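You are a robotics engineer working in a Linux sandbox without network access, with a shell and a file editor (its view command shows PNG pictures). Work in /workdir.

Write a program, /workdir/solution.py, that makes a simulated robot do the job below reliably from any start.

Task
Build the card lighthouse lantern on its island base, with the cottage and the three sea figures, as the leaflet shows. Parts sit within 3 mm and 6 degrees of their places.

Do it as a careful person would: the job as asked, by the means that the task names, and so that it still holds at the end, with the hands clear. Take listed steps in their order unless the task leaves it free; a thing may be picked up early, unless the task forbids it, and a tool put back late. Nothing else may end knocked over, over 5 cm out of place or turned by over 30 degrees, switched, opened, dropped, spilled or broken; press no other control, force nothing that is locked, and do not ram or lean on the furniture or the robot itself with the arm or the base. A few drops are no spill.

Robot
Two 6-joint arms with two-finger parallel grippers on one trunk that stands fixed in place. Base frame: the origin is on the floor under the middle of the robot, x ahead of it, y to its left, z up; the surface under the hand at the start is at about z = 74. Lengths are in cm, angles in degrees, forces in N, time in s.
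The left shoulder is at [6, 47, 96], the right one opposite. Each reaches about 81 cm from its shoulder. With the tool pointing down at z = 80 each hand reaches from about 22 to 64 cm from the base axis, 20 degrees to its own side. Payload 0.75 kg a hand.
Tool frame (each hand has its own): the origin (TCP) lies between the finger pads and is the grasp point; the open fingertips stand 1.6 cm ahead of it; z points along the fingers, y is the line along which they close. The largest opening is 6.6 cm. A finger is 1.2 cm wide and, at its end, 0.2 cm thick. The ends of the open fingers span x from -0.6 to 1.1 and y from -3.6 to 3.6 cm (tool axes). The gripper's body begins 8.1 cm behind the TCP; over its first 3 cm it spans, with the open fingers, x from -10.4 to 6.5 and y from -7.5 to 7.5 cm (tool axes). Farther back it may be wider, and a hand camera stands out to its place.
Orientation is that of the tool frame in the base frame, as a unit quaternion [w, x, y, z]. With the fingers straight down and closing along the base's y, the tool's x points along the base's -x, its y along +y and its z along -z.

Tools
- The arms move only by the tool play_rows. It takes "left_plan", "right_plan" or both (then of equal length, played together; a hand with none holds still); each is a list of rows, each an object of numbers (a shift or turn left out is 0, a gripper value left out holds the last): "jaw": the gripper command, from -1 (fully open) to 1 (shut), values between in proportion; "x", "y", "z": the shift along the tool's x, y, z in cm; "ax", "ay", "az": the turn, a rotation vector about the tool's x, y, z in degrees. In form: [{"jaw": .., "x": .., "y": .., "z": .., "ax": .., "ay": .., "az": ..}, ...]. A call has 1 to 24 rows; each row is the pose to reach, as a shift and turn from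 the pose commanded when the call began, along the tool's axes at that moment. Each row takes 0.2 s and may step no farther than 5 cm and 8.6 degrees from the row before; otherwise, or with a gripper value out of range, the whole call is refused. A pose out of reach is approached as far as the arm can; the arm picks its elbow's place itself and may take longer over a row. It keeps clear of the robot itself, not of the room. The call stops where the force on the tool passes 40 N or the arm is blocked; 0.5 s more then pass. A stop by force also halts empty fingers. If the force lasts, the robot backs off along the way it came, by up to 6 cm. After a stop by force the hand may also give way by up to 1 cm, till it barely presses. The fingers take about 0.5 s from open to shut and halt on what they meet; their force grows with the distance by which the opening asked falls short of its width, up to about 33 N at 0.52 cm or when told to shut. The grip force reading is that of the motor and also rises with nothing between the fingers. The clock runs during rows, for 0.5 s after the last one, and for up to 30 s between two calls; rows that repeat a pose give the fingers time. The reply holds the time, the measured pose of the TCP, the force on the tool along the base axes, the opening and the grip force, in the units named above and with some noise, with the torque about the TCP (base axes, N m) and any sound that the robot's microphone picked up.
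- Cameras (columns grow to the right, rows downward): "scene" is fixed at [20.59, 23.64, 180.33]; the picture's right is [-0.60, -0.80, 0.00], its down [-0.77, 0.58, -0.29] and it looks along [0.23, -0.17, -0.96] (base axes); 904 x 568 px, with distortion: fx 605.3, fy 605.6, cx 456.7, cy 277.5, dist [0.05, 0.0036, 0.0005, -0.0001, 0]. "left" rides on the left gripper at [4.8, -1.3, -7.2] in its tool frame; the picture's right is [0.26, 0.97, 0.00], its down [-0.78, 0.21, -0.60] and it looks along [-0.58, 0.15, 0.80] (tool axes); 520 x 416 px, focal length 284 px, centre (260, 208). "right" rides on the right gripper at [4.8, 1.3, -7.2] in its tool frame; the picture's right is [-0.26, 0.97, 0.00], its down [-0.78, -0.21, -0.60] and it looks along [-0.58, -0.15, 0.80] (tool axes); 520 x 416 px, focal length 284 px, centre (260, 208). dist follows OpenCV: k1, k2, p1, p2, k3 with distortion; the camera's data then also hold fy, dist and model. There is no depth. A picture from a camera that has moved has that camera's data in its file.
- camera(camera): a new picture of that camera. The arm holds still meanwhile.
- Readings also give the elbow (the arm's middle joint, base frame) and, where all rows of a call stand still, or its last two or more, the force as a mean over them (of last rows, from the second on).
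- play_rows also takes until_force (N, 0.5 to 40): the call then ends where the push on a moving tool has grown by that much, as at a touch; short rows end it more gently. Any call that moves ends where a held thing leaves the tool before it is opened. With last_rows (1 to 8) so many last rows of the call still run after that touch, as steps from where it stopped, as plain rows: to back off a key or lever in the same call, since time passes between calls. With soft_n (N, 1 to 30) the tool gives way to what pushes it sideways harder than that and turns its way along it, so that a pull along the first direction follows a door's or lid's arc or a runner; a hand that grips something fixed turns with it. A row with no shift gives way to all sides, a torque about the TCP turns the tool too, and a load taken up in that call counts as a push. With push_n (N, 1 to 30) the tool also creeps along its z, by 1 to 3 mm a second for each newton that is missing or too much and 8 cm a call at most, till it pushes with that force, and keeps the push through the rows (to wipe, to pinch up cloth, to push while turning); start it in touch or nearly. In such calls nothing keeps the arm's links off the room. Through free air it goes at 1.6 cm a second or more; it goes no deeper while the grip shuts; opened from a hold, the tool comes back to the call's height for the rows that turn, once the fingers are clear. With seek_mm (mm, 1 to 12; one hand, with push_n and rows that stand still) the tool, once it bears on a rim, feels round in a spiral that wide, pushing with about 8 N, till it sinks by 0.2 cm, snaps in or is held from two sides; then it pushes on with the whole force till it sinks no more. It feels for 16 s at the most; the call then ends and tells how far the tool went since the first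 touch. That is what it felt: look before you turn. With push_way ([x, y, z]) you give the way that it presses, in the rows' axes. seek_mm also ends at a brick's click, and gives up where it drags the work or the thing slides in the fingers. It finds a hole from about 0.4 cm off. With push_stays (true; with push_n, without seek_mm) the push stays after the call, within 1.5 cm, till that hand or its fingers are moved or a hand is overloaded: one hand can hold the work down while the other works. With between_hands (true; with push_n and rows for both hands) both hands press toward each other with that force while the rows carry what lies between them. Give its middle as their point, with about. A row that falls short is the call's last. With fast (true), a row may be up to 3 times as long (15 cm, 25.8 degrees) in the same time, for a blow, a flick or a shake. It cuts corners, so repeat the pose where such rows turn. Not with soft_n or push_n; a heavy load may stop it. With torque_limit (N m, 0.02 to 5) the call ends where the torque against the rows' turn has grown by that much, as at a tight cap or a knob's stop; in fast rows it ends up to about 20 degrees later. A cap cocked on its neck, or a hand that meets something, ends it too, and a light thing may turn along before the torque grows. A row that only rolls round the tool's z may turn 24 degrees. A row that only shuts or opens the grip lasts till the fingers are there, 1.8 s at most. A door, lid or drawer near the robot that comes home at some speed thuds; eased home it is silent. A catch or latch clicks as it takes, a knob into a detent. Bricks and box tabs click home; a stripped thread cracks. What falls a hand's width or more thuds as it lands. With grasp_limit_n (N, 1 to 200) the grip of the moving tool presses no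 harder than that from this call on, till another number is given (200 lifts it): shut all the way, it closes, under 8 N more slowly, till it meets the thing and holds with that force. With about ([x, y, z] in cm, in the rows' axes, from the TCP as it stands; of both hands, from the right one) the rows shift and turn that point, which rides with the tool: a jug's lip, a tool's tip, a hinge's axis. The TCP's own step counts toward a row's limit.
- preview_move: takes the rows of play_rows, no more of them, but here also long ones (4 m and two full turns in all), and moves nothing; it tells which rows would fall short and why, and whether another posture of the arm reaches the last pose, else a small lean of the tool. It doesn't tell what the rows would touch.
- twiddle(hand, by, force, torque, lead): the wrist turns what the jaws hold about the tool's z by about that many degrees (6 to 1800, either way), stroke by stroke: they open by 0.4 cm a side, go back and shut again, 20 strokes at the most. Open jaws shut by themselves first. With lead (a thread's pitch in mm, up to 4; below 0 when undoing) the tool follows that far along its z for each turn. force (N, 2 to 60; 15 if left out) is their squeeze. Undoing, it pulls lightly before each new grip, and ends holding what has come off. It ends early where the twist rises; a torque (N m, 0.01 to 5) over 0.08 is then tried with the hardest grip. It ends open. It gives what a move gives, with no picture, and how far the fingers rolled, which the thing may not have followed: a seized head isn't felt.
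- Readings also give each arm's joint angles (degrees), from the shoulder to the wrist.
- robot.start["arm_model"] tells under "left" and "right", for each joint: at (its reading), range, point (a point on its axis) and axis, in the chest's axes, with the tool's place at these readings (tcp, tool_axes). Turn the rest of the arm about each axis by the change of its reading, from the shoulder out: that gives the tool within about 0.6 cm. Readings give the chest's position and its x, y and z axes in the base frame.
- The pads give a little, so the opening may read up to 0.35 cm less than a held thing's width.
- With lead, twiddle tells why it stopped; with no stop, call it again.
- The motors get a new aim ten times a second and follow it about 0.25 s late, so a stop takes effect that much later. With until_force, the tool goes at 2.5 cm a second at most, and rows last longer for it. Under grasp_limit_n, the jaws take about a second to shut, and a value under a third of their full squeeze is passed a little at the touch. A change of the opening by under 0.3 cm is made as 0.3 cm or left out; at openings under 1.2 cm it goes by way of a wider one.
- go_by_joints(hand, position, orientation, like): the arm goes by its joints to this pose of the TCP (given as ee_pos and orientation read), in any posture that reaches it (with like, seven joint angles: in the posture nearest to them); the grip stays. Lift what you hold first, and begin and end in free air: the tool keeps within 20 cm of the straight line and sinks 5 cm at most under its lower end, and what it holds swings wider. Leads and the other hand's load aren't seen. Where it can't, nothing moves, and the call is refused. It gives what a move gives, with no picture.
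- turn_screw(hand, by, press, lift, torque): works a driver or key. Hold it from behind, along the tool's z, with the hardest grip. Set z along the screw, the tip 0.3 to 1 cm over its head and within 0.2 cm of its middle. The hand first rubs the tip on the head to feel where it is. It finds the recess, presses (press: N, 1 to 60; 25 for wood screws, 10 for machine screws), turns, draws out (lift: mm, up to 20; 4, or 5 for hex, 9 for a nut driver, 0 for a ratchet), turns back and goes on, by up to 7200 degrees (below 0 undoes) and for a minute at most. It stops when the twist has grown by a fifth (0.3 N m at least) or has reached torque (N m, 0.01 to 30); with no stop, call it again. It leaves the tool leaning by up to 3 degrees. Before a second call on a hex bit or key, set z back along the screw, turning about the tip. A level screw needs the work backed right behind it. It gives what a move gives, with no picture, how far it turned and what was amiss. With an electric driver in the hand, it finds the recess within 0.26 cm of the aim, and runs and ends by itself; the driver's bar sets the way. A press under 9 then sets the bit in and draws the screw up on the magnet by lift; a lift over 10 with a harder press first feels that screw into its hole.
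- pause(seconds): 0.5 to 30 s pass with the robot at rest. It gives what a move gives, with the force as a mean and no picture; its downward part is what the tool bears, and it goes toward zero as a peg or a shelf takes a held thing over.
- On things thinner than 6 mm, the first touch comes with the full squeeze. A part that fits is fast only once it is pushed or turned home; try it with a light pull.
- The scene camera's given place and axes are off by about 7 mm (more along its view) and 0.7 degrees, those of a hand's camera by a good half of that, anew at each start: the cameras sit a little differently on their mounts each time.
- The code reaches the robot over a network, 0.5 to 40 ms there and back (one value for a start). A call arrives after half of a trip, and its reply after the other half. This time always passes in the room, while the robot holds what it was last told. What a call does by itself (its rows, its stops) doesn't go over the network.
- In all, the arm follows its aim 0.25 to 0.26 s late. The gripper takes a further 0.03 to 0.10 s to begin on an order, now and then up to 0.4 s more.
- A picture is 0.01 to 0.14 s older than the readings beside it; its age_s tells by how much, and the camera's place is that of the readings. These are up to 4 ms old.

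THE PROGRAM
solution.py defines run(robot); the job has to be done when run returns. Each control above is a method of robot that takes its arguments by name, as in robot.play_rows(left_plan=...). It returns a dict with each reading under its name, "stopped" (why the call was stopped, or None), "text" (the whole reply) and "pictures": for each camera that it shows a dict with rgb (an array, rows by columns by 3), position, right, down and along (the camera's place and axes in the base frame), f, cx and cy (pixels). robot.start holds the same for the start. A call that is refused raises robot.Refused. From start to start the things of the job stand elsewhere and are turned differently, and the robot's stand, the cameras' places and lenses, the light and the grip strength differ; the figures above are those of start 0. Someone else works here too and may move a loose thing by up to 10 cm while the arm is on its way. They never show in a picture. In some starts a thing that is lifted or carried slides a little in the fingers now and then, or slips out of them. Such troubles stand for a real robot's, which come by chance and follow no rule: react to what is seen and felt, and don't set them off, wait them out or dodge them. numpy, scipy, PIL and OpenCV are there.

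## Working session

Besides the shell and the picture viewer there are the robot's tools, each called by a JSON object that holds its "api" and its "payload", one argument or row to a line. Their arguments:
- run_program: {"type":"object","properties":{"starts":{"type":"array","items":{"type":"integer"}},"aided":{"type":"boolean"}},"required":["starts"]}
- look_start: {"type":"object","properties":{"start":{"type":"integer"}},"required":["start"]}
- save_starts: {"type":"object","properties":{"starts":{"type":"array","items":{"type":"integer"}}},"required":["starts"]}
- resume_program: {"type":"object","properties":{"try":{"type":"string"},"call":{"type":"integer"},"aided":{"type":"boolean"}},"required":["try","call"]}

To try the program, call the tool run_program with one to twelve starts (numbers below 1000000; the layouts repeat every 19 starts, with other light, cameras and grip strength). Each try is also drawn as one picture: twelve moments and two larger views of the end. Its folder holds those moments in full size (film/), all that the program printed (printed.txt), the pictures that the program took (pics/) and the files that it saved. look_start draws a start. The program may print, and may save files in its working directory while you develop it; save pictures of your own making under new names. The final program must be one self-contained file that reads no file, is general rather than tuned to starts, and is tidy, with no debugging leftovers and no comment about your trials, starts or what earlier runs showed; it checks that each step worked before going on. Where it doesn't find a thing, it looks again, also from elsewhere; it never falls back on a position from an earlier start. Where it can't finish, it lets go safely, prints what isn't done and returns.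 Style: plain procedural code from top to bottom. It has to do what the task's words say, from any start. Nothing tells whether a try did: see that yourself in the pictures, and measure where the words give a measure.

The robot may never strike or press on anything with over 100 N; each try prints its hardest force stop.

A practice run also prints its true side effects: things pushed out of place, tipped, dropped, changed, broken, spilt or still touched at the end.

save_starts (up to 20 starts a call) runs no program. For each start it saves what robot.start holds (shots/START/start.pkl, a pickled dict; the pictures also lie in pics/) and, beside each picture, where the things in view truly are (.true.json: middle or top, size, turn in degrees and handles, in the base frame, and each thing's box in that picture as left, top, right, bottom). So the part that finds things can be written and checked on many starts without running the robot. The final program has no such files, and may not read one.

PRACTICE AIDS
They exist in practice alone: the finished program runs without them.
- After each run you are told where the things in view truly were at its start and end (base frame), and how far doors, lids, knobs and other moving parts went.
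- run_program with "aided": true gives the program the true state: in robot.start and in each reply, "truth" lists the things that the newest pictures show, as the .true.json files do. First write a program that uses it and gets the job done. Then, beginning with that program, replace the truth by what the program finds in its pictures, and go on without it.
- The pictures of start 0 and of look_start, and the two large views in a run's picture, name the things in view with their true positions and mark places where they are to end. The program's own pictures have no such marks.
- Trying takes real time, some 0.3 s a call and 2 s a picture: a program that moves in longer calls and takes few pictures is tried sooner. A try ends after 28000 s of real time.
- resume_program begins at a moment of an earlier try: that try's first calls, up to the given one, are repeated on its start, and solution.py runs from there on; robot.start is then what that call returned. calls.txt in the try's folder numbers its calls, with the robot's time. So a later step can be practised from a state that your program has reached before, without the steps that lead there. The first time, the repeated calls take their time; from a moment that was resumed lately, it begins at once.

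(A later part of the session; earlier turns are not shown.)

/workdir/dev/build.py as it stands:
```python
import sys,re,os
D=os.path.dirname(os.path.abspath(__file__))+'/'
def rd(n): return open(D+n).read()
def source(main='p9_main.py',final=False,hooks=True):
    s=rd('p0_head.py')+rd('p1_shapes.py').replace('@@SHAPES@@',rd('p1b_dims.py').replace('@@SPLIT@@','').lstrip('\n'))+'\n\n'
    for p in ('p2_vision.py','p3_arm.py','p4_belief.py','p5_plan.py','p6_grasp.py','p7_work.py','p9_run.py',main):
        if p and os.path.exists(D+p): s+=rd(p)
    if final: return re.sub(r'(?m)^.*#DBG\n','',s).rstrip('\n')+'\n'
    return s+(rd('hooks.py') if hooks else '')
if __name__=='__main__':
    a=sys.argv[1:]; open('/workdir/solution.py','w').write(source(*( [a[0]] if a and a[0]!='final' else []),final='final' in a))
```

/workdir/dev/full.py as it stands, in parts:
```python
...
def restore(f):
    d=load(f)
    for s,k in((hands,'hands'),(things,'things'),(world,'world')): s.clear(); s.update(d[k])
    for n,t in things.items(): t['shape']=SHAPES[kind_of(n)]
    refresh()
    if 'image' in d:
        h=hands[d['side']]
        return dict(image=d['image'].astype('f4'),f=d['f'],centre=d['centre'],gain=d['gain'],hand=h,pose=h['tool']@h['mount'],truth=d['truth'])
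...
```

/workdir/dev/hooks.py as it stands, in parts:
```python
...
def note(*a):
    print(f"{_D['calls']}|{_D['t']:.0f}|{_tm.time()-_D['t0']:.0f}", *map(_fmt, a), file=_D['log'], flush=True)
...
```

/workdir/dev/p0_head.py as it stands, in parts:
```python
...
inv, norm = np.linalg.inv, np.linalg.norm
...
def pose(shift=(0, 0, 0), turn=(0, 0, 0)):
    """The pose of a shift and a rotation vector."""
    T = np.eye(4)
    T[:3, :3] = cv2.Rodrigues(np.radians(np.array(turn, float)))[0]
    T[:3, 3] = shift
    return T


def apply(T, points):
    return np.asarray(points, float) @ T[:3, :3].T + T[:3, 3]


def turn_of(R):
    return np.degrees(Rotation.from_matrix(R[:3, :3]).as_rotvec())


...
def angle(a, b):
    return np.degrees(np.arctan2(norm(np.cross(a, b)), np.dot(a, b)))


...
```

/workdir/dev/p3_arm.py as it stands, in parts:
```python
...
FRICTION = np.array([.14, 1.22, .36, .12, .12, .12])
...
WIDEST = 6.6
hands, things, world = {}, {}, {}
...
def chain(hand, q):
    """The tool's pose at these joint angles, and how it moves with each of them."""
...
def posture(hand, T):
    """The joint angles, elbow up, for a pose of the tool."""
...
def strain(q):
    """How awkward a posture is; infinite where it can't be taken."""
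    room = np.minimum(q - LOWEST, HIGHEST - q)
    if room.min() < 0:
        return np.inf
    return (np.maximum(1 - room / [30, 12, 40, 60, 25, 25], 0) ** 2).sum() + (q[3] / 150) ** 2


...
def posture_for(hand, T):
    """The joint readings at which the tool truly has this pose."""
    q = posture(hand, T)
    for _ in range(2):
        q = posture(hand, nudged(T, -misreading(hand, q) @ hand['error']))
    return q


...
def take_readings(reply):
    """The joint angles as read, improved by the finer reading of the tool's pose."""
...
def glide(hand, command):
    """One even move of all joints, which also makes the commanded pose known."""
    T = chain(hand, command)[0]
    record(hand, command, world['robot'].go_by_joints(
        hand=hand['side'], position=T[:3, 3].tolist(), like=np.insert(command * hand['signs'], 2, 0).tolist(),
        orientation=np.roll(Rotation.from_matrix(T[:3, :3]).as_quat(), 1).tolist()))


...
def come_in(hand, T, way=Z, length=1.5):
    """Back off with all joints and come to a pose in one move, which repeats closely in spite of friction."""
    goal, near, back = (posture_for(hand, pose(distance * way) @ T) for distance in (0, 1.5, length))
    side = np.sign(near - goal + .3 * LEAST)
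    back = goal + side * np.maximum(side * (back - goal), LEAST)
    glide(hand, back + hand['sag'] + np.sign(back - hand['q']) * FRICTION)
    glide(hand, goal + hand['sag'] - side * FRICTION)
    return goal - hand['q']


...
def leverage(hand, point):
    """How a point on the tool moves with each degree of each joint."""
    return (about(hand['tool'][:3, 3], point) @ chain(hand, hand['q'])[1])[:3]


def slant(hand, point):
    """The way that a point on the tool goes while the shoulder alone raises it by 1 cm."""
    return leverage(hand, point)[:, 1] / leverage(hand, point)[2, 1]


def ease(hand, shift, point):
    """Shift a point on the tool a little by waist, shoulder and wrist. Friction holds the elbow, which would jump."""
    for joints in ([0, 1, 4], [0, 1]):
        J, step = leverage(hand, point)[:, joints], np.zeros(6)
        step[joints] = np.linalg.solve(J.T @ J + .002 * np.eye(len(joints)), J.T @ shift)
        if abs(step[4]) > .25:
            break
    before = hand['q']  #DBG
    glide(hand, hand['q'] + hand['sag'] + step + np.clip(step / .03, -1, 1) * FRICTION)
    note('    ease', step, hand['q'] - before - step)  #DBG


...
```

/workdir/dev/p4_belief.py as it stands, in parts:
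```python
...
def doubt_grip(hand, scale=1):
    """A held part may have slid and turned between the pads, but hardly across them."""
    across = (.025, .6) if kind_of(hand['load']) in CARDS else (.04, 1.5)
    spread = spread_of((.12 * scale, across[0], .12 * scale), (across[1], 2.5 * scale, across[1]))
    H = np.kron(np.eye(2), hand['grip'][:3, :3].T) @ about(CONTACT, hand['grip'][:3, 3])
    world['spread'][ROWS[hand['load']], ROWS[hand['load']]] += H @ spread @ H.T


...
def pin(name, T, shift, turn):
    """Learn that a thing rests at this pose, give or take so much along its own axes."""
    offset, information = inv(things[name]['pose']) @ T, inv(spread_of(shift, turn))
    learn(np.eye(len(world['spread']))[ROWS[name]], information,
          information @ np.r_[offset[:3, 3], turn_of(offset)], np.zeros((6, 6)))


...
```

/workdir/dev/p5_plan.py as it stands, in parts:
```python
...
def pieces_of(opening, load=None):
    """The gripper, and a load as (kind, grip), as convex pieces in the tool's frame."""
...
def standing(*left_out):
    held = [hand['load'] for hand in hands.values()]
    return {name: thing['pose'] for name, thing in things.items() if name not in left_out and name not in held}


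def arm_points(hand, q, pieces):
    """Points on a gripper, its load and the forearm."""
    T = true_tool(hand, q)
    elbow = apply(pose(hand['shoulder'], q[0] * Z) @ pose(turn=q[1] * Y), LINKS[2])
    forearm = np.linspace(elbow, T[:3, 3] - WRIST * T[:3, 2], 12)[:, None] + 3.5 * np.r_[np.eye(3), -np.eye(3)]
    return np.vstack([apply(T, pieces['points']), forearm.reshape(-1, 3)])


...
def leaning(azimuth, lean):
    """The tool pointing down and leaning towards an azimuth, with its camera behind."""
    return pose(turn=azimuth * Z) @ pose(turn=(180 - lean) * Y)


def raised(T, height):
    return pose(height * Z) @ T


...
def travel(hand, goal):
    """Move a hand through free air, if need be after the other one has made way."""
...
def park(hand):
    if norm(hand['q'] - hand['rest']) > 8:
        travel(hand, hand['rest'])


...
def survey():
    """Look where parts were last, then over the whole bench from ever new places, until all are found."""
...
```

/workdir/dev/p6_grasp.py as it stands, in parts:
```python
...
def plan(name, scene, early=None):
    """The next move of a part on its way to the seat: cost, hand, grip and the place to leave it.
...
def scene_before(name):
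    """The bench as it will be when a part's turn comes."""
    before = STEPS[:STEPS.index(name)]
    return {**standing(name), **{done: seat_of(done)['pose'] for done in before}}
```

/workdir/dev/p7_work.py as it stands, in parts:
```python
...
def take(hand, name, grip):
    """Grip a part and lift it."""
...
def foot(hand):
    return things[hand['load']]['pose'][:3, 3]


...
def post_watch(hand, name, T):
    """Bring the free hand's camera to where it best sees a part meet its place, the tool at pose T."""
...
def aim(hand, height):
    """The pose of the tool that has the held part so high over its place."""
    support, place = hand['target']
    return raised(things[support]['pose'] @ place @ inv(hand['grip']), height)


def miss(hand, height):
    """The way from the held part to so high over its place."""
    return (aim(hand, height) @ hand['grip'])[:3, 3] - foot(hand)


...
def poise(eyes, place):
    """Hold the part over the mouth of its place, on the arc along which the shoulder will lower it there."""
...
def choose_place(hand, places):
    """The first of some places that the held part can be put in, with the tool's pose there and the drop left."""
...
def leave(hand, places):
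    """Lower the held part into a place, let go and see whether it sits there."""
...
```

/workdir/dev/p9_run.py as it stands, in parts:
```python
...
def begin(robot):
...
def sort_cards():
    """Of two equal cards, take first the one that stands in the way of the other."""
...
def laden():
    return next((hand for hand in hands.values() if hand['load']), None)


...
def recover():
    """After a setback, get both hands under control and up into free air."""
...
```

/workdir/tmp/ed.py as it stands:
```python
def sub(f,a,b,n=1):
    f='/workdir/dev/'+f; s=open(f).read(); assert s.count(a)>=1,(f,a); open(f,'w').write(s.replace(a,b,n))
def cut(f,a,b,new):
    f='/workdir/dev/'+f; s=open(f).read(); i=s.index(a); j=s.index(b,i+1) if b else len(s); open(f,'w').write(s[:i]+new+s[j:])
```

```bash
cd /workdir/dev; PYTHONPATH=../tmp python - <<'E'
from ed import *
sub('p3_arm.py',"""    glide(hand, back + hand['sag'] + np.sign(back - hand['q']) * FRICTION)
    glide(hand, goal + hand['sag'] - side * FRICTION)
""","""    glide(hand, back + hand['sag'] + np.sign(back - hand['q']) * FRICTION)
    hand['neutral'] = goal + hand['sag']
    glide(hand, hand['neutral'] - side * FRICTION)
""")
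sub('p3_arm.py',"""    glide(hand, hand['q'] + hand['sag'] + step + np.clip(step / .03, -1, 1) * FRICTION)
""","""    hand['neutral'] = np.where(abs(step) > .02, hand['q'] + hand['sag'] + step, hand['neutral'])
    glide(hand, hand['neutral'] + np.sign(step) * (abs(step) > .02) * FRICTION)
""")
E
cat > m_slot.py <<'E'
def stir(hand, level, gain):
    J, centre, drift = leverage(hand, foot(hand))[:2, [0, 4]], hand['command'], np.zeros(2)
    for k in range(18):
        drift = np.clip(drift + gain * np.linalg.solve(J, miss(hand, 0)[:2]), -.6, .6)
        phase, size = np.radians(60 * k), 1 + k / 16
        waist, wrist = drift + size * np.array([.5 * np.sin(phase), -.8 * np.cos(phase)])
        glide(hand, centre + (waist, 0, 0, 0, wrist, 0))
        note('    stir', k, miss(hand, 0))
        if foot(hand)[2] < level: return k + 1
    return None
def old(hand, level):
    c, k = hand['command'], 0
    for size, press in ((1, 0), (1.7, .15)):
        for waist, wrist in ((.33, 0), (-.33, 0), (0, .8), (0, -.8), (0, 0)):
            glide(hand, c + (size * waist, press, 0, 0, size * wrist, 0)); k += 1
            note('    stir', k, miss(hand, 0))
            if foot(hand)[2] < level: return k
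    return None
def cross(hand, level):
    c = hand['command']
    steps = [(.4, 0), (.8, 0), (0, 0), (-.4, 0), (-.8, 0), (0, 0), (0, .8), (0, -.8), (.8, -.4), (-.8, -.4), (0, 1.4), (1.1, .7), (-1.1, .7), (0, -1.4), (0, 0)]
    for k, (waist, wrist) in enumerate(steps):
        glide(hand, c + (waist, 0, 0, 0, wrist, 0))
        note('    stir', k, miss(hand, 0))
        if foot(hand)[2] < level: return k + 1
    return None
def run(robot):
    import time
    rng = np.random.default_rng(int(1e4 * robot.start['left_ee_pos'][0] + 1e6 * robot.start['right_ee_pos'][2]))
    begin(robot)
    survey()
    pin('island', things['island']['pose'], .001, .001)
    sort_cards()
    for hand in hands.values(): park(hand)
    n = 0
    while n < 90:
        hand = hands[rng.choice(['left', 'right'])]
        T = pose((rng.uniform(18, 36), rng.uniform(-30, 30), rng.uniform(76, 90))) @ leaning(rng.uniform(-180, 180), rng.uniform(0, 60))
        q = posture(hand, T)
        P = arm_points(hand, q, pieces_of(WIDEST))
        if strain(q) > 3 or not 5 < P[P[:, 2] < 92, 0].min(initial=99) < 21 or T[1, 3] * hand['shoulder'][1] < -400: continue
        n += 1
        S = inv(chain(hand, hand['command'])[0]) @ T
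        try:
            text = robot.preview_move(**{hand['side'] + '_plan': [dict(zip(('x', 'y', 'z', 'ax', 'ay', 'az'), map(float, (*S[:3, 3], *turn_of(S)))))]})['text']
        except robot.Refused as e: text = 'REF ' + str(e)
        note('PROBE', hand['side'], q, text.replace('\n', ' '))
    for name in ('boat', 'whale', 'gable a', 'seahorse'):
      try:
        cost, hand, grip, place = plan(name, scene_before(name) if name == 'whale' else standing(name))
        lean = angle(-Z, grip[:3, 2]); note('PLAN', name, cost, hand['side'], lean, place['final'])
        take(hand, name, grip)
        place, T, drop = choose_place(hand, [place])
        support = things[place['support']]
        target = inv(support['pose']) @ raised(T, -drop) @ hand['grip']
        hand['target'] = place['support'], target
        travel(hand, posture_for(hand, aim(hand, place['clear'] + .5)))
        doubt_grip(hand)
        eyes = post_watch(hand, name, T)
        come_in(hand, aim(hand, place['clear']))
        for trial in range(4 if name == 'seahorse' else 16):
            variant = 'seek' if name == 'seahorse' else ('old', 'stir0', 'stir3', 'cross')[trial % 4]
            offset = np.r_[(0, .1, -.1, .05)[trial // 4] * rng.choice([-1, 1]) if variant != 'seek' else (.1, -.1, .2, -.2)[trial], 0, 0]
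            hand['target'] = place['support'], target @ pose(offset)
            poise(eyes, place)
            way = miss(hand, .65); level = foot(hand)[2] + way[2] + .13
            ease(hand, way[2] * slant(hand, foot(hand)), foot(hand))
            first = miss(hand, 0)
            if foot(hand)[2] < level: k = 0
            elif variant == 'seek':
                r = robot.play_rows(**{hand['side'] + '_plan': [dict(jaw=1.)] * 2}, push_n=4, seek_mm=3, push_way=(-hand['tool'][2, :3]).tolist())
                note('SEEK', r['text'][:600].replace('\n', ' '), r['stopped']); take_readings(r); k = miss(hand, 0)
                hand['neutral'] = hand['q'] + hand['sag']; glide(hand, hand['neutral'])
            else: k = old(hand, level) if variant == 'old' else cross(hand, level) if variant == 'cross' else stir(hand, level, .3 * (variant == 'stir3'))
            note('TRIAL', name, lean, variant, (target[:3, :3] @ offset), first, k, miss(hand, 0))
            ease(hand, miss(hand, 2)[2] * Z, foot(hand))
            doubt_grip(hand)
        hand['target'] = place['support'], target
        leave(hand, [place])
      except (RuntimeError, robot.Refused) as trouble:
        note('TROUBLE', name, trouble); recover()
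        if laden(): return
E
cd ..; python dev/build.py m_slot.py
```

```text
(no output)
```

{"api": "run_program", "payload": {
  "starts": [5,2,9,3],
  "aided": true
}}

```text
start 5: the program ran to its end; ended at 612 s after 782 calls; force stops 0; side effects: none; picture: runs/022_start5/film.png
truly, at the start (base frame, cm): widest tower drum middle [47.7, 33.0, 76.1], turned -108.0 degrees; wide tower drum middle [40.1, 14.6, 76.5], turned 115.0 degrees; medium tower drum middle [61.7, 30.8, 76.5], turned -175.0 degrees; narrow tower drum middle [30.5, 12.1, 76.2], turned -101.0 degrees; narrowest tower drum middle [52.2, 14.4, 76.5], turned -132.0 degrees; tower gallery middle [32.4, 25.3, 75.9], turned -87.0 degrees; battery tea light middle [34.0, 38.8, 75.5], turned 33.0 degrees; lantern glazing middle [72.8, 28.7, 76.0], turned -64.0 degrees; lantern dome middle [40.2, 5.1, 76.8], turned 0.0 degrees; cottage gable middle [60.5, -21.0, 78.5], turned -90.0 degrees; cottage gable middle [60.5, -30.5, 78.5], turned -90.0 degrees; cottage wall middle [53.0, -20.4, 76.9], turned -90.0 degrees; cottage wall middle [53.0, -30.4, 76.9], turned -90.0 degrees; cottage roof middle [34.0, -4.2, 77.4], turned 46.0 degrees; whale figure middle [45.0, -21.2, 77.2], turned -90.0 degrees; seahorse figure middle [45.0, -30.5, 78.1], turned -90.0 degrees
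truly, at the end (base frame, cm): widest tower drum middle [47.7, 33.0, 76.1], turned -108.0 degrees; wide tower drum middle [40.1, 14.6, 76.5], turned 115.0 degrees; medium tower drum middle [61.7, 30.8, 76.5], turned -175.0 degrees; narrow tower drum middle [30.5, 12.1, 76.1], turned -101.0 degrees; narrowest tower drum middle [52.2, 14.4, 76.5], turned -132.0 degrees; tower gallery middle [32.4, 25.3, 75.9], turned -87.0 degrees; battery tea light middle [34.0, 38.8, 75.5], turned 33.0 degrees; lantern glazing middle [72.8, 28.7, 76.0], turned -64.0 degrees; lantern dome middle [40.2, 5.1, 76.8], turned 0.0 degrees; cottage gable middle [60.5, -21.0, 78.5], turned -90.0 degrees; cottage gable middle [54.8, -4.5, 79.1], turned -179.0 degrees; cottage wall middle [53.0, -20.4, 76.9], turned -90.0 degrees; cottage wall middle [53.0, -30.4, 76.9], turned -90.0 degrees; cottage roof middle [34.0, -4.2, 77.4], turned 45.0 degrees; whale figure middle [45.0, -21.2, 77.2], turned -90.0 degrees; seahorse figure middle [47.9, -2.0, 78.7], turned -90.0 degrees

start 2: the program ran to its end; ended at 847 s after 841 calls; force stops 0; side effects: none; picture: runs/022_start2/film.png
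truly, at the start (base frame, cm): widest tower drum middle [59.8, 18.0, 76.5], turned -90.0 degrees; wide tower drum middle [46.2, 26.6, 76.5], turned 7.0 degrees; medium tower drum middle [37.4, 12.0, 76.5], turned -110.0 degrees; narrow tower drum middle [51.0, 40.3, 75.6], turned -175.0 degrees; narrowest tower drum middle [74.6, 26.8, 75.6], turned -124.0 degrees; tower gallery middle [37.2, 29.5, 75.9], turned 81.0 degrees; battery tea light middle [54.0, 17.0, 76.4], turned -60.0 degrees; lantern glazing middle [61.4, 37.7, 76.0], turned -156.0 degrees; lantern dome middle [34.2, 19.7, 76.8], turned 3.0 degrees; cottage gable middle [60.5, -21.0, 78.5], turned -90.0 degrees; cottage gable middle [60.5, -30.5, 78.5], turned -90.0 degrees; cottage wall middle [53.0, -20.4, 76.9], turned -90.0 degrees; cottage wall middle [53.0, -30.4, 76.9], turned -90.0 degrees; cottage roof middle [32.5, -1.4, 77.4], turned 164.0 degrees; whale figure middle [45.0, -21.2, 77.2], turned -90.0 degrees; seahorse figure middle [45.0, -30.5, 78.1], turned -90.0 degrees
truly, at the end (base frame, cm): widest tower drum middle [59.8, 18.0, 76.5], turned -90.0 degrees; wide tower drum middle [46.2, 26.6, 76.5], turned 7.0 degrees; medium tower drum middle [37.4, 12.0, 76.5], turned -110.0 degrees; narrow tower drum middle [51.0, 40.3, 75.6], turned -175.0 degrees; narrowest tower drum middle [74.6, 26.8, 75.6], turned -124.0 degrees; tower gallery middle [37.2, 29.5, 75.9], turned 81.0 degrees; battery tea light middle [54.0, 17.0, 76.4], turned -60.0 degrees; lantern glazing middle [61.4, 37.7, 76.0], turned -156.0 degrees; lantern dome middle [34.2, 19.7, 76.8], turned 2.0 degrees; cottage gable middle [60.5, -21.0, 78.5], turned -90.0 degrees; cottage gable middle [54.8, -4.5, 79.1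], turned -179.0 degrees; cottage wall middle [53.0, -20.4, 76.9], turned -90.0 degrees; cottage wall middle [53.0, -30.4, 76.9], turned -90.0 degrees; cottage roof middle [32.5, -1.4, 77.4], turned 164.0 degrees; whale figure middle [45.0, -21.1, 77.2], turned -90.0 degrees; seahorse figure middle [47.8, -2.1, 78.7], turned -90.0 degrees

start 9: the program ran to its end; ended at 672 s after 898 calls; force stops 0; side effects: none; picture: runs/022_start9/film.png
truly, at the start (base frame, cm): widest tower drum middle [60.3, 27.8, 76.5], turned -145.0 degrees; wide tower drum middle [38.2, 36.4, 75.6], turned -21.0 degrees; medium tower drum middle [71.2, 27.9, 75.6], turned 71.0 degrees; narrow tower drum middle [34.3, 12.5, 76.5], turned -54.0 degrees; narrowest tower drum middle [35.7, 2.6, 76.5], turned -159.0 degrees; tower gallery middle [31.6, 25.7, 75.8], turned -17.0 degrees; battery tea light middle [62.7, -8.4, 76.4], turned -10.0 degrees; lantern glazing middle [59.4, 40.8, 76.0], turned -16.0 degrees; lantern dome middle [49.2, 36.5, 75.9], turned 1.0 degrees; cottage gable middle [60.5, -21.0, 78.5], turned -90.0 degrees; cottage gable middle [60.5, -30.5, 78.5], turned -90.0 degrees; cottage wall middle [53.0, -20.4, 76.9], turned -90.0 degrees; cottage wall middle [53.0, -30.4, 76.9], turned -90.0 degrees; cottage roof middle [33.6, -9.1, 77.4], turned 43.0 degrees; whale figure middle [45.0, -21.1, 77.2], turned -90.0 degrees; seahorse figure middle [45.0, -30.5, 78.1], turned -90.0 degrees
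truly, at the end (base frame, cm): widest tower drum middle [60.3, 27.8, 76.5], turned -145.0 degrees; wide tower drum middle [38.2, 36.4, 75.6], turned -21.0 degrees; medium tower drum middle [71.2, 27.9, 75.6], turned 71.0 degrees; narrow tower drum middle [34.3, 12.5, 76.5], turned -54.0 degrees; narrowest tower drum middle [35.7, 2.6, 76.5], turned -159.0 degrees; tower gallery middle [31.5, 25.7, 75.8], turned -16.0 degrees; battery tea light middle [62.7, -8.4, 76.4], turned -10.0 degrees; lantern glazing middle [59.4, 40.8, 76.0], turned -16.0 degrees; lantern dome middle [49.2, 36.5, 75.9], turned 1.0 degrees; cottage gable middle [60.5, -21.0, 78.5], turned -90.0 degrees; cottage gable middle [54.8, -4.5, 79.1], turned -179.0 degrees; cottage wall middle [53.0, -20.4, 76.9], turned -90.0 degrees; cottage wall middle [53.0, -30.4, 76.9], turned -90.0 degrees; cottage roof middle [33.6, -9.1, 77.4], turned 43.0 degrees; whale figure middle [45.0, -21.1, 77.2], turned -90.0 degrees; seahorse figure middle [47.9, -2.0, 78.7], turned -90.0 degrees

start 3: the program ran to its end; ended at 270 s after 377 calls; force stops 0; side effects: none; picture: runs/022_start3/film.png
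truly, at the start (base frame, cm): widest tower drum middle [59.5, 15.3, 76.5], turned -71.0 degrees; wide tower drum middle [38.8, 6.5, 76.5], turned -9.0 degrees; medium tower drum middle [57.8, 27.8, 76.5], turned 10.0 degrees; narrow tower drum middle [70.4, 35.3, 75.6], turned 1.0 degrees; narrowest tower drum middle [43.9, 18.9, 76.5], turned -151.0 degrees; tower gallery middle [35.1, 27.4, 75.9], turned 89.0 degrees; battery tea light middle [30.4, -12.3, 75.9], turned 15.0 degrees; lantern glazing middle [73.8, 25.6, 76.0], turned -162.0 degrees; lantern dome middle [44.7, 32.4, 76.3], turned 151.0 degrees; cottage gable middle [60.5, -21.0, 78.5], turned -90.0 degrees; cottage gable middle [60.5, -30.5, 78.5], turned -90.0 degrees; cottage wall middle [53.0, -20.4, 76.9], turned -90.0 degrees; cottage wall middle [53.0, -30.4, 76.9], turned -90.0 degrees; cottage roof middle [37.5, -4.0, 77.4], turned -90.0 degrees; whale figure middle [45.0, -21.1, 77.2], turned -90.0 degrees; seahorse figure middle [45.0, -30.5, 78.1], turned -90.0 degrees
truly, at the end (base frame, cm): widest tower drum middle [59.5, 15.3, 76.5], turned -71.0 degrees; wide tower drum middle [38.8, 6.5, 76.5], turned -9.0 degrees; medium tower drum middle [57.8, 27.8, 76.5], turned 10.0 degrees; narrow tower drum middle [70.4, 35.3, 75.6], turned 1.0 degrees; narrowest tower drum middle [43.9, 18.9, 76.5], turned -151.0 degrees; tower gallery middle [35.1, 27.4, 75.9], turned 89.0 degrees; battery tea light middle [30.4, -12.3, 75.9], turned 14.0 degrees; lantern glazing middle [73.8, 25.6, 76.0], turned -162.0 degrees; lantern dome middle [44.7, 32.5, 76.3], turned 150.0 degrees; cottage gable middle [60.5, -21.0, 78.5], turned -90.0 degrees; cottage gable middle [60.5, -30.5, 78.5],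 turned -90.0 degrees; cottage wall middle [53.0, -20.4, 76.9], turned -90.0 degrees; cottage wall middle [53.0, -30.4, 76.9], turned -90.0 degrees; cottage roof middle [37.5, -4.0, 77.4], turned -90.0 degrees; whale figure middle [45.0, -21.1, 77.2], turned -90.0 degrees; seahorse figure middle [45.0, -30.5, 78.1], turned -90.0 degrees
```

```bash
cd /workdir; for s in 5 2 9 3; do echo == $s; grep -E "PLAN|TRIAL|SEEK|TROUBLE" runs/022_start$s/log.txt | cut -d' ' -f2- | sed 's/TRIAL //' | cut -c1-330; done; grep -h PROBE runs/022_start*/log.txt | sed 's/.*\] //' | sed 's/[0-9.-]\+/N/g' | sort | uniq -c | sort -rn | cut -c1-300 | head
```

```text
== 5
PLAN boat 0.03 right 10.00 True
boat 10.00 old [0.00 0.00 0.00] [0.02 0.06 -0.70] 0 [0.02 0.06 -0.70]
boat 10.00 stir0 [0.00 0.00 0.00] [-0.02 -0.01 -0.70] 0 [-0.02 -0.01 -0.70]
boat 10.00 stir3 [0.00 0.00 0.00] [0.07 -0.00 -0.59] 0 [0.07 -0.00 -0.59]
boat 10.00 cross [0.00 0.00 0.00] [-0.07 0.09 -0.83] 2 [-0.04 -0.09 -0.69]
boat 10.00 old [-0.10 -0.00 -0.00] [-0.13 -0.00 -0.91] 10 [-0.29 -0.15 -0.62]
boat 10.00 stir0 [-0.10 -0.00 -0.00] [-0.08 -0.06 -0.98] 2 [-0.19 -0.10 -0.64]
boat 10.00 stir3 [0.10 0.00 0.00] [-0.04 -0.04 -1.02] 6 [-0.11 0.05 -0.75]
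boat 10.00 cross [-0.10 -0.00 -0.00] [-0.02 0.02 -0.73] 0 [-0.02 0.02 -0.73]
boat 10.00 old [-0.10 -0.00 -0.00] [-0.07 0.07 -0.77] 0 [-0.07 0.07 -0.77]
boat 10.00 stir0 [0.10 0.00 0.00] [-0.05 0.02 -1.00] 6 [-0.09 -0.02 -0.70]
boat 10.00 stir3 [0.10 0.00 0.00] [-0.04 0.03 -0.96] 6 [-0.04 0.06 -0.72]
boat 10.00 cross [-0.10 -0.00 -0.00] [-0.06 0.00 -0.91] 8 [-0.18 -0.17 -0.73]
boat 10.00 old [-0.05 -0.00 -0.00] [-0.05 0.04 -0.83] 4 [-0.12 -0.10 -0.60]
boat 10.00 stir0 [-0.05 -0.00 -0.00] [-0.14 0.10 -1.04] 7 [-0.24 -0.14 -0.67]
boat 10.00 stir3 [0.05 0.00 0.00] [-0.11 0.09 -1.04] 6 [-0.06 0.02 -0.77]
boat 10.00 cross [0.05 0.00 0.00] [-0.13 0.10 -0.98] 14 [-0.19 -0.14 -0.70]
PLAN whale inf left 60.00 True
TROUBLE whale it found no way there; nothing moved
PLAN gable a 0.55 right 35.00 True
gable a 35.00 old [0.00 0.00 0.00] [0.02 -0.06 -0.77] 0 [0.02 -0.06 -0.77]
gable a 35.00 stir0 [0.00 0.00 0.00] [-0.06 -0.02 -1.00] 1 [-0.13 -0.17 -0.76]
gable a 35.00 stir3 [0.00 0.00 0.00] [-0.04 -0.04 -0.93] 1 [-0.06 -0.08 -0.61]
gable a 35.00 cross [0.00 0.00 0.00] [-0.04 -0.03 -0.75] 0 [-0.04 -0.03 -0.75]
gable a 35.00 old [-0.00 -0.10 0.00] [-0.07 -0.04 -1.05] 5 [-0.07 -0.21 -0.74]
gable a 35.00 stir0 [-0.00 -0.10 0.00] [-0.08 -0.13 -1.06] 9 [0.03 -0.13 -0.70]
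gable a 35.00 stir3 [0.00 0.10 -0.00] [-0.06 -0.02 -1.07] 6 [-0.09 0.08 -0.63]
gable a 35.00 cross [-0.00 -0.10 0.00] [0.00 -0.02 -1.01] 4 [0.05 -0.13 -0.76]
gable a 35.00 old [-0.00 -0.10 0.00] [-0.12 -0.04 -1.12] 5 [-0.01 -0.12 -0.69]
gable a 35.00 stir0 [0.00 0.10 -0.00] [-0.07 0.04 -0.82] 1 [-0.04 -0.05 -0.58]
gable a 35.00 stir3 [0.00 0.10 -0.00] [-0.16 -0.01 -1.04] 6 [-0.06 0.11 -0.60]
gable a 35.00 cross [0.00 0.10 -0.00] [-0.12 -0.09 -1.07] 13 [-0.12 0.17 -0.66]
gable a 35.00 old [-0.00 -0.05 0.00] [-0.09 -0.12 -1.08] 2 [0.01 -0.06 -0.70]
gable a 35.00 stir0 [0.00 0.05 -0.00] [-0.05 0.03 -0.73] 0 [-0.05 0.03 -0.73]
gable a 35.00 stir3 [-0.00 -0.05 0.00] [-0.08 -0.07 -1.06] 2 [0.01 -0.21 -0.67]
gable a 35.00 cross [-0.00 -0.05 0.00] [-0.03 -0.01 -1.01] 4 [0.05 -0.03 -0.74]
PLAN seahorse 0.28 right 25.00 True
SEEK t: 547.4 left_ee_pos: [31.54, -3.96, 88.95] left_orientation: [0.288, 0.023, 0.957, 0.008] left_ft_force: [0.0, 1.0, 0.6] left_mean force: [-1.28, 5.76, 0.62] left_torque: [-0.05, 0.04, -0.01] left_opening: 6.6 left_gripper_force: 0.1 left_joint angles: [74.1, 41.6, 0.0, 65.6, -35.2, 67.1, 83.7] left_elbow: [12.7, 23.6, 114
seahorse 25.00 seek [0.10 0.00 0.00] [-0.00 0.02 -0.88] [0.12 0.06 0.09] [0.14 0.07 0.08]
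seahorse 25.00 seek [-0.10 -0.00 -0.00] [-0.07 0.05 -0.72] 0 [-0.07 0.05 -0.72]
SEEK t: 569.3 left_ee_pos: [31.54, -3.95, 88.95] left_orientation: [0.29, 0.024, 0.957, 0.009] left_ft_force: [-1.0, -0.2, -0.1] left_mean force: [0.02, 0.31, 0.05] left_torque: [0.0, 0.04, -0.01] left_opening: 6.6 left_gripper_force: 0.0 left_joint angles: [74.1, 41.6, 0.0, 65.6, -35.3, 67.1, 83.7] left_elbow: [12.7, 23.6, 114.
seahorse 25.00 seek [0.20 0.00 0.00] [-0.01 -0.09 -1.10] [0.16 0.07 -0.17] [0.16 0.07 -0.18]
SEEK t: 591.1 left_ee_pos: [31.55, -3.94, 88.94] left_orientation: [0.29, 0.024, 0.957, 0.009] left_ft_force: [0.1, 0.5, -0.2] left_mean force: [-0.04, 0.08, 0.05] left_torque: [-0.01, 0.01, 0.02] left_opening: 6.6 left_gripper_force: 0.0 left_joint angles: [74.1, 41.6, 0.0, 65.6, -35.3, 67.2, 83.7] left_elbow: [12.7, 23.6, 114.
seahorse 25.00 seek [-0.20 -0.00 -0.00] [-0.02 -0.05 -0.98] [-0.13 -0.23 -0.98] [-0.19 -0.29 -0.98]
== 2
PLAN boat 0.03 right 10.00 True
boat 10.00 old [0.00 0.00 0.00] [0.02 0.07 -0.74] 0 [0.02 0.07 -0.74]
boat 10.00 stir0 [0.00 0.00 0.00] [-0.08 0.05 -0.97] 6 [-0.14 0.02 -0.77]
boat 10.00 stir3 [0.00 0.00 0.00] [-0.02 0.03 -0.78] 1 [0.00 -0.05 -0.52]
boat 10.00 cross [0.00 0.00 0.00] [-0.09 -0.02 -1.01] 14 [-0.24 -0.17 -0.66]
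boat 10.00 old [0.10 -0.00 0.00] [-0.10 -0.00 -0.97] None [-0.44 -0.25 -0.93]
boat 10.00 stir0 [-0.10 0.00 -0.00] [-0.07 -0.01 -0.76] 0 [-0.07 -0.01 -0.76]
boat 10.00 stir3 [-0.10 0.00 -0.00] [-0.03 -0.05 -1.01] 7 [-0.15 -0.02 -0.55]
boat 10.00 cross [0.10 -0.00 0.00] [-0.04 -0.01 -0.97] None [-0.68 -0.07 -0.93]
boat 10.00 old [0.10 -0.00 0.00] [-0.10 0.02 -1.01] None [-0.41 -0.22 -1.00]
boat 10.00 stir0 [-0.10 0.00 -0.00] [-0.02 -0.00 -0.58] 0 [-0.02 -0.00 -0.58]
boat 10.00 stir3 [0.10 -0.00 0.00] [-0.16 0.07 -1.01] 6 [-0.09 0.03 -0.77]
boat 10.00 cross [0.10 -0.00 0.00] [-0.07 0.04 -0.89] 12 [0.27 0.08 -0.78]
boat 10.00 old [-0.05 0.00 -0.00] [-0.01 0.06 -0.91] 4 [-0.11 -0.05 -0.61]
boat 10.00 stir0 [-0.05 0.00 -0.00] [-0.02 0.03 -1.03] 2 [-0.01 -0.10 -0.62]
boat 10.00 stir3 [0.05 -0.00 0.00] [-0.09 -0.03 -0.98] 4 [0.22 0.02 -0.75]
boat 10.00 cross [-0.05 0.00 -0.00] [-0.02 -0.04 -0.70] 0 [-0.02 -0.04 -0.70]
PLAN whale inf left 60.00 True
TROUBLE whale it found no way there; nothing moved
PLAN gable a 0.58 right 35.00 True
gable a 35.00 old [0.00 0.00 0.00] [-0.10 0.02 -0.93] 4 [-0.05 -0.01 -0.54]
gable a 35.00 stir0 [0.00 0.00 0.00] [-0.00 0.00 -0.72] 0 [-0.00 0.00 -0.72]
gable a 35.00 stir3 [0.00 0.00 0.00] [0.05 -0.00 -0.71] 0 [0.05 -0.00 -0.71]
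gable a 35.00 cross [0.00 0.00 0.00] [0.01 -0.01 -0.55] 0 [0.01 -0.01 -0.55]
gable a 35.00 old [0.00 0.10 -0.00] [0.04 0.11 -0.58] 0 [0.04 0.11 -0.58]
gable a 35.00 stir0 [-0.00 -0.10 0.00] [-0.01 0.03 -0.92] 9 [0.07 -0.12 -0.67]
gable a 35.00 stir3 [-0.00 -0.10 0.00] [-0.10 0.02 -1.03] 12 [-0.07 -0.04 -0.75]
gable a 35.00 cross [-0.00 -0.10 0.00] [-0.07 -0.06 -0.95] 8 [-0.11 -0.18 -0.66]
gable a 35.00 old [0.00 0.10 -0.00] [-0.05 -0.03 -1.01] 9 [-0.18 -0.23 -0.67]
gable a 35.00 stir0 [-0.00 -0.10 0.00] [-0.02 -0.05 -1.05] 9 [-0.01 -0.19 -0.76]
gable a 35.00 stir3 [0.00 0.10 -0.00] [-0.04 -0.06 -1.05] 9 [0.14 0.07 -0.75]
gable a 35.00 cross [-0.00 -0.10 0.00] [-0.05 -0.00 -0.98] 9 [-0.06 -0.27 -0.72]
gable a 35.00 old [0.00 0.05 -0.00] [0.04 0.04 -0.70] 0 [0.04 0.04 -0.70]
gable a 35.00 stir0 [0.00 0.05 -0.00] [0.02 0.05 -0.69] 0 [0.02 0.05 -0.69]
gable a 35.00 stir3 [0.00 0.05 -0.00] [-0.04 0.03 -0.70] 0 [-0.04 0.03 -0.70]
gable a 35.00 cross [0.00 0.05 -0.00] [-0.04 0.05 -0.74] 0 [-0.04 0.05 -0.74]
PLAN seahorse 0.28 right 25.00 True
seahorse 25.00 seek [0.10 0.00 0.00] [0.12 0.14 -0.58] 0 [0.12 0.14 -0.58]
SEEK t: 790.7 left_ee_pos: [32.48, -3.18, 88.23] left_orientation: [0.288, 0.024, 0.957, 0.038] left_ft_force: [0.2, 0.0, 0.3] left_mean force: [-0.77, 2.54, 0.91] left_torque: [-0.02, 0.02, -0.04] left_opening: 6.56 left_gripper_force: 0.1 left_joint angles: [73.3, 43.5, 0.0, 63.6, -35.5, 70.0, 82.1] left_elbow: [13.19, 23.1, 1
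seahorse 25.00 seek [-0.10 -0.00 -0.00] [0.02 -0.00 -0.97] [-0.28 -0.18 0.01] [-0.21 -0.15 -0.01]
SEEK t: 808.8 left_ee_pos: [32.46, -3.15, 88.2] left_orientation: [0.289, 0.023, 0.956, 0.039] left_ft_force: [0.7, 0.4, 0.1] left_mean force: [0.06, 0.04, 0.0] left_torque: [-0.01, 0.01, 0.0] left_opening: 6.56 left_gripper_force: 0.0 left_joint angles: [73.3, 43.5, 0.0, 63.7, -35.6, 70.1, 82.1] left_elbow: [13.19, 23.1, 113.68
seahorse 25.00 seek [0.20 0.00 0.00] [-0.02 0.04 -0.94] [0.26 0.14 0.03] [0.25 0.14 0.02]
SEEK t: 828.5 left_ee_pos: [32.46, -3.15, 88.2] left_orientation: [0.289, 0.023, 0.956, 0.039] left_ft_force: [-0.2, 0.4, -0.4] left_mean force: [-0.05, 0.06, 0.08] left_torque: [-0.02, 0.04, 0.0] left_opening: 6.56 left_gripper_force: 0.0 left_joint angles: [73.3, 43.5, 0.0, 63.7, -35.6, 70.1, 82.1] left_elbow: [13.19, 23.1, 11
seahorse 25.00 seek [-0.20 -0.00 -0.00] [-0.00 0.03 -0.98] [-0.24 -0.08 -0.02] [-0.24 -0.07 -0.03]
== 9
PLAN boat 0.04 right 10.00 True
boat 10.00 old [0.00 0.00 0.00] [0.02 0.12 -0.91] 5 [-0.07 0.05 -0.68]
boat 10.00 stir0 [0.00 0.00 0.00] [-0.02 0.04 -0.97] 1 [-0.09 -0.03 -0.69]
boat 10.00 stir3 [0.00 0.00 0.00] [-0.16 0.01 -1.05] 7 [-0.17 -0.11 -0.56]
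boat 10.00 cross [0.00 0.00 0.00] [-0.10 -0.03 -0.98] 8 [-0.17 -0.12 -0.70]
boat 10.00 old [-0.10 0.00 -0.00] [-0.05 -0.02 -0.99] 9 [-0.23 -0.10 -0.57]
boat 10.00 stir0 [0.10 -0.00 0.00] [-0.07 0.01 -0.99] 4 [0.20 0.10 -0.75]
boat 10.00 stir3 [0.10 -0.00 0.00] [-0.12 0.07 -0.95] 6 [-0.07 0.02 -0.68]
boat 10.00 cross [0.10 -0.00 0.00] [-0.05 -0.06 -1.03] 14 [-0.12 -0.16 -0.61]
boat 10.00 old [-0.10 0.00 -0.00] [-0.03 0.04 -1.02] 5 [-0.08 0.00 -0.64]
boat 10.00 stir0 [0.10 -0.00 0.00] [-0.11 0.07 -1.03] 12 [-0.05 0.06 -0.77]
boat 10.00 stir3 [0.10 -0.00 0.00] [-0.07 0.00 -1.04] 6 [-0.09 -0.02 -0.76]
boat 10.00 cross [0.10 -0.00 0.00] [-0.08 -0.03 -1.01] None [-0.60 -0.03 -0.98]
boat 10.00 old [-0.05 0.00 -0.00] [0.04 0.07 -0.77] 0 [0.04 0.07 -0.77]
boat 10.00 stir0 [0.05 -0.00 0.00] [-0.11 -0.09 -1.06] 13 [-0.21 -0.22 -0.65]
boat 10.00 stir3 [-0.05 0.00 -0.00] [-0.04 0.04 -0.79] 1 [-0.05 0.01 -0.52]
boat 10.00 cross [0.05 -0.00 0.00] [-0.01 0.03 -1.02] None [-0.57 0.02 -0.97]
PLAN whale inf left 60.00 True
TROUBLE whale it found no way there; nothing moved
PLAN gable a 0.62 right 35.00 True
gable a 35.00 old [0.00 0.00 0.00] [0.04 -0.00 -0.75] 0 [0.04 -0.00 -0.75]
gable a 35.00 stir0 [0.00 0.00 0.00] [0.04 -0.02 -0.67] 0 [0.04 -0.02 -0.67]
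gable a 35.00 stir3 [0.00 0.00 0.00] [-0.07 0.02 -1.08] 2 [-0.09 -0.17 -0.75]
gable a 35.00 cross [0.00 0.00 0.00] [-0.07 -0.01 -1.10] 10 [-0.23 -0.15 -0.77]
gable a 35.00 old [-0.00 -0.10 -0.00] [-0.05 0.01 -1.08] 5 [-0.03 -0.14 -0.60]
gable a 35.00 stir0 [0.00 0.10 0.00] [-0.07 -0.10 -1.29] 6 [-0.13 -0.01 -0.73]
gable a 35.00 stir3 [-0.00 -0.10 -0.00] [-0.16 -0.07 -1.12] 14 [-0.07 -0.21 -0.75]
gable a 35.00 cross [-0.00 -0.10 -0.00] [-0.11 -0.07 -1.11] 9 [-0.16 -0.28 -0.75]
gable a 35.00 old [-0.00 -0.10 -0.00] [-0.03 -0.06 -1.05] 5 [-0.00 -0.14 -0.49]
gable a 35.00 stir0 [0.00 0.10 0.00] [-0.03 -0.07 -1.06] None [-0.42 -0.01 -1.04]
gable a 35.00 stir3 [-0.00 -0.10 -0.00] [-0.11 -0.02 -1.10] 2 [0.04 -0.21 -0.67]
gable a 35.00 cross [0.00 0.10 0.00] [-0.00 0.09 -0.68] 0 [-0.00 0.09 -0.68]
gable a 35.00 old [0.00 0.05 0.00] [0.02 0.02 -1.05] 5 [0.01 -0.03 -0.71]
gable a 35.00 stir0 [0.00 0.05 0.00] [-0.04 0.02 -1.00] 1 [-0.13 -0.12 -0.76]
gable a 35.00 stir3 [-0.00 -0.05 -0.00] [-0.07 0.01 -1.03] 3 [0.04 -0.07 -0.61]
gable a 35.00 cross [0.00 0.05 0.00] [-0.06 -0.10 -1.09] None [-0.30 -0.37 -1.04]
PLAN seahorse 0.30 right 25.00 True
SEEK t: 608.5 left_ee_pos: [32.62, -0.78, 82.75] left_orientation: [0.447, 0.095, 0.886, 0.077] left_ft_force: [-0.6, -1.8, -0.8] left_mean force: [-0.5, 2.67, 1.65] left_torque: [0.09, -0.08, 0.03] left_opening: 6.59 left_gripper_force: 0.0 left_joint angles: [77.8, 46.4, 0.0, 80.1, -63.2, 63.5, 101.4] left_elbow: [11.4, 21.71,
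seahorse 25.00 seek [0.10 0.00 -0.00] [-0.01 0.04 -0.89] [0.10 -0.00 0.09] [0.13 0.03 0.10]
seahorse 25.00 seek [-0.10 -0.00 0.00] [-0.05 0.10 -0.63] 0 [-0.05 0.10 -0.63]
SEEK t: 636.3 left_ee_pos: [32.63, -0.77, 82.72] left_orientation: [0.446, 0.095, 0.887, 0.077] left_ft_force: [-0.3, 0.1, 0.2] left_mean force: [0.09, -0.35, -0.14] left_torque: [0.02, -0.04, 0.0] left_opening: 6.59 left_gripper_force: 0.0 left_joint angles: [77.8, 46.4, 0.0, 80.2, -63.1, 63.4, 101.4] left_elbow: [11.5, 21.8, 1
seahorse 25.00 seek [0.20 0.00 -0.00] [-0.12 0.01 -1.02] [0.21 -0.01 -0.05] [0.22 0.01 -0.05]
SEEK t: 650.4 left_ee_pos: [32.63, -0.77, 82.72] left_orientation: [0.446, 0.095, 0.887, 0.077] left_ft_force: [0.1, 0.1, 0.6] left_mean force: [0.08, -0.14, -0.13] left_torque: [0.01, -0.04, 0.01] left_opening: 6.59 left_gripper_force: 0.1 left_joint angles: [77.8, 46.3, 0.0, 80.2, -63.1, 63.4, 101.4] left_elbow: [11.5, 21.8, 1
seahorse 25.00 seek [-0.20 -0.00 0.00] [-0.11 -0.00 -0.98] [-0.19 -0.06 -0.03] [-0.21 -0.04 -0.02]
== 3
PLAN boat 0.04 right 10.00 True
boat 10.00 old [0.00 0.00 0.00] [0.03 0.05 -0.68] 0 [0.03 0.05 -0.68]
boat 10.00 stir0 [0.00 0.00 0.00] [-0.14 0.11 -0.95] 6 [-0.17 0.09 -0.74]
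boat 10.00 stir3 [0.00 0.00 0.00] [0.01 0.12 -0.78] 1 [0.01 0.02 -0.54]
boat 10.00 cross [0.00 0.00 0.00] [-0.13 0.04 -1.04] 14 [-0.17 -0.07 -0.67]
boat 10.00 old [-0.10 -0.00 -0.00] [-0.06 -0.05 -0.98] 9 [-0.30 -0.18 -0.67]
boat 10.00 stir0 [-0.10 -0.00 -0.00] [-0.02 0.01 -0.98] 7 [-0.23 -0.19 -0.76]
boat 10.00 stir3 [0.10 0.00 0.00] [-0.01 0.05 -0.96] 6 [-0.04 0.07 -0.74]
boat 10.00 cross [0.10 0.00 0.00] [0.09 0.05 -0.81] 1 [0.10 -0.05 -0.68]
boat 10.00 old [-0.10 -0.00 -0.00] [-0.06 -0.02 -1.00] 4 [-0.10 -0.01 -0.52]
boat 10.00 stir0 [0.10 0.00 0.00] [0.10 0.02 -0.74] 0 [0.10 0.02 -0.74]
boat 10.00 stir3 [0.10 0.00 0.00] [-0.05 0.03 -1.05] 6 [-0.12 0.01 -0.77]
boat 10.00 cross [0.10 0.00 0.00] [-0.01 -0.01 -0.90] 12 [0.29 0.06 -0.70]
boat 10.00 old [0.05 0.00 0.00] [-0.04 0.06 -1.00] 4 [-0.04 -0.07 -0.64]
boat 10.00 stir0 [-0.05 -0.00 -0.00] [-0.01 0.02 -0.76] 0 [-0.01 0.02 -0.76]
boat 10.00 stir3 [-0.05 -0.00 -0.00] [0.01 0.01 -0.97] 1 [-0.03 -0.03 -0.59]
boat 10.00 cross [0.05 0.00 0.00] [0.07 0.12 -0.68] 0 [0.07 0.12 -0.68]
PLAN whale inf left 60.00 True
TROUBLE whale things by the whale are not where they were
PLAN gable a 0.64 right 35.00 True
TROUBLE gable a things by the gable are not where they were
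PLAN seahorse 0.31 right 25.00 True
TROUBLE seahorse things by the seahorse are not where they were
    256 every row is in reach
     40 degrees about the base axes)
     26 right hand would fall short: row N (row N: the arm would meet the robot's body; short by N cm and N degrees; no clear posture reaches the last pose from here)
     26 left hand would fall short: row N (row N: the arm would meet the robot's body; short by N cm and N degrees; no clear posture reaches the last pose from here)
      5 right hand would fall short: row N (row N: joint N at its end (N is at the shoulder); short by N cm and N degrees; another posture of the arm reaches the last pose)
      4 left hand would fall short: row N (row N: joint N at its end (N is at the shoulder); short by N cm and N degrees; another posture of the arm reaches the last pose)
      1 right hand would fall short: row N (row N: the arm would meet the robot's body; short by N cm and N degrees; another posture of the arm reaches the last pose)
      1 right hand would fall short: row N (row N: joint N, N at its end (N is at the shoulder); short by N cm and N degrees; another posture of the arm reaches the last pose)
      1 left hand would fall short: row N (row N: the arm can't take that pose from this posture; short by N cm and N degrees; another posture of the arm reaches the last pose)
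```

```bash
cd /workdir; export OMP_NUM_THREADS=1 OPENBLAS_NUM_THREADS=1; grep -h PROBE runs/022_start*/log.txt | grep "at its end" | sed 's/.*PROBE//' | cut -c1-170 | head -5; python - <<'E'
import sys,re; sys.path.insert(0,'dev')
from full import *
D=[]
for s in (5,2,9,3):
    restore(f'runs/022_start{s}/end.pk')
    print(s,[h['shoulder'] for h in hands.values()])
    for l in open(f'runs/022_start{s}/log.txt'):
        if 'PROBE' in l and ('in reach' in l or 'no clear posture' in l):
            h=hands[l.split()[2]]; q=np.array(re.findall(r'\[(.*?)\]',l)[0].split(),float)
            T=chain(h,q)[0]; P=apply(T,pieces_of(WIDEST)['points'])
            D.append(('body' in l,P,T,h['side'],q))
bad=np.array([d[0] for d in D])
res=[]
for X0 in np.arange(10,24,.5):
  for Z0 in np.arange(78,100,.5):
    d=np.array([np.maximum(P[:,0]-X0,P[:,2]-Z0).min() for _,P,*_ in D])
    res.append((((d<0)!=bad).sum(),(bad&(d>=0)).sum(),(~bad&(d<0)).sum(),X0,Z0))
res.sort(); print(res[:6]); print(sorted([r for r in res if r[1]==0])[:6])
_,_,_,X0,Z0=res[0]
for b,P,T,s,q in D:
    e=np.maximum(P[:,0]-X0,P[:,2]-Z0); 
    if (e.min()<0)!=b: print(b,s,round(e.min(),1),P[e.argmin()],T[:3,3],q)
E
```

```text
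 right [51.28 25.08 116.98 8.20 52.24 -160.73] right hand would fall short: row 1 (row 1: joint 6 at its end (1 is at the shoulder); short by 4.3 cm and 29.0 degrees; ano
 left [-60.92 19.65 121.96 -1.75 41.00 157.52] left hand would fall short: row 1 (row 1: joint 6 at its end (1 is at the shoulder); short by 4.7 cm and 27.0 degrees; no c
 right [58.30 50.10 62.99 19.20 107.49 -154.53] right hand would fall short: row 1 (row 1: joint 6 at its end (1 is at the shoulder); short by 5.3 cm and 30.0 degrees; an
 left [-60.42 30.16 93.92 -8.55 85.62 166.07] left hand would fall short: row 1 (row 1: joint 6 at its end (1 is at the shoulder); short by 3.4 cm and 20.0 degrees; anoth
 left [-53.95 23.55 124.36 -7.56 45.17 163.06] left hand would fall short: row 1 (row 1: joint 6 at its end (1 is at the shoulder); short by 4.4 cm and 27.0 degrees; no c
5 [array([ 6.  , 47.01, 95.99]), array([  6.  , -46.99,  95.99])]
2 [array([ 6.  , 47.01, 96.01]), array([  6.  , -46.99,  96.01])]
9 [array([ 5.99, 47.01, 96.  ]), array([  5.99, -46.99,  96.  ])]
3 [array([ 6.  , 47.  , 96.01]), array([  6.  , -47.  ,  96.01])]
[(np.int64(11), np.int64(4), np.int64(7), np.float64(18.0), np.float64(83.0)), (np.int64(14), np.int64(1), np.int64(13), np.float64(18.0), np.float64(83.5)), (np.int64(14), np.int64(8), np.int64(6), np.float64(18.0), np.float64(82.5)), (np.int64(17), np.int64(5), np.int64(12), np.float64(17.5), np.float64(84.0)), (np.int64(17), np.int64(9), np.int64(8), np.float64(17.5), np.float64(83.5)), (np.int64(18), np.int64(13), np.int64(5), np.float64(18.0), np.float64(82.0))]
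[(np.int64(29), np.int64(0), np.int64(29), np.float64(18.0), np.float64(84.0)), (np.int64(42), np.int64(0), np.int64(42), np.float64(18.0), np.float64(84.5)), (np.int64(44), np.int64(0), np.int64(44), np.float64(18.5), np.float64(84.0)), (np.int64(52), np.int64(0), np.int64(52), np.float64(18.0), np.float64(85.0)), (np.int64(52), np.int64(0), np.int64(52), np.float64(19.0), np.float64(84.0)), (np.int64(54), np.int64(0), np.int64(54), np.float64(18.5), np.float64(84.5))]
False left -0.6 [17.38 17.88 82.41] [21.54 22.5  76.3 ] [-53.95  23.55 124.36  -7.56  45.17 163.06]
True right 0.4 [ 17.63 -26.74  83.35] [ 20.34 -24.69  84.94] [  23.93   17.48  133.41   50.75   70.33 -152.35]
False right -0.0 [17.92  8.6  82.98] [22.12  3.49 76.38] [  71.51   50.69   67.23    2.31   63.55 -126.09]
True right 0.1 [17.53  1.8  83.07] [22.58  1.81 82.59] [ 71.65  28.4  101.05  -2.64  24.21   4.59]
True left 0.1 [14.79 26.21 83.08] [18.15 25.13 84.78] [ -68.77    2.26  133.65   12.13   54.08 -141.33]
True right 0.6 [16.96 -6.11 83.59] [18.24 -9.24 85.22] [ 91.25  15.   133.32 -91.4   40.83 137.16]
False left -0.5 [17.5  14.25 81.48] [21.89 17.61 78.79] [-60.92  19.65 121.96  -1.75  41.   157.52]
False right -0.4 [17.65 -6.1  82.23] [27.47 -6.92 81.67] [ 79.3   37.78  93.96 -48.34  66.31 126.36]
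False right -0.6 [17.35  7.44 82.24] [29.45  2.24 79.37] [ 81.29  46.78  90.51 -79.33  53.2  127.6 ]
False right -1.4 [ 16.64 -18.84  81.4 ] [ 27.47 -22.75  79.34] [ 73.27  27.32 124.53 -53.56  57.7  147.5 ]
False right -0.7 [ 17.29 -12.94  82.25] [ 28.76 -15.04  81.32] [ 76.91  25.5  126.74 -81.13  49.13 143.52]
```

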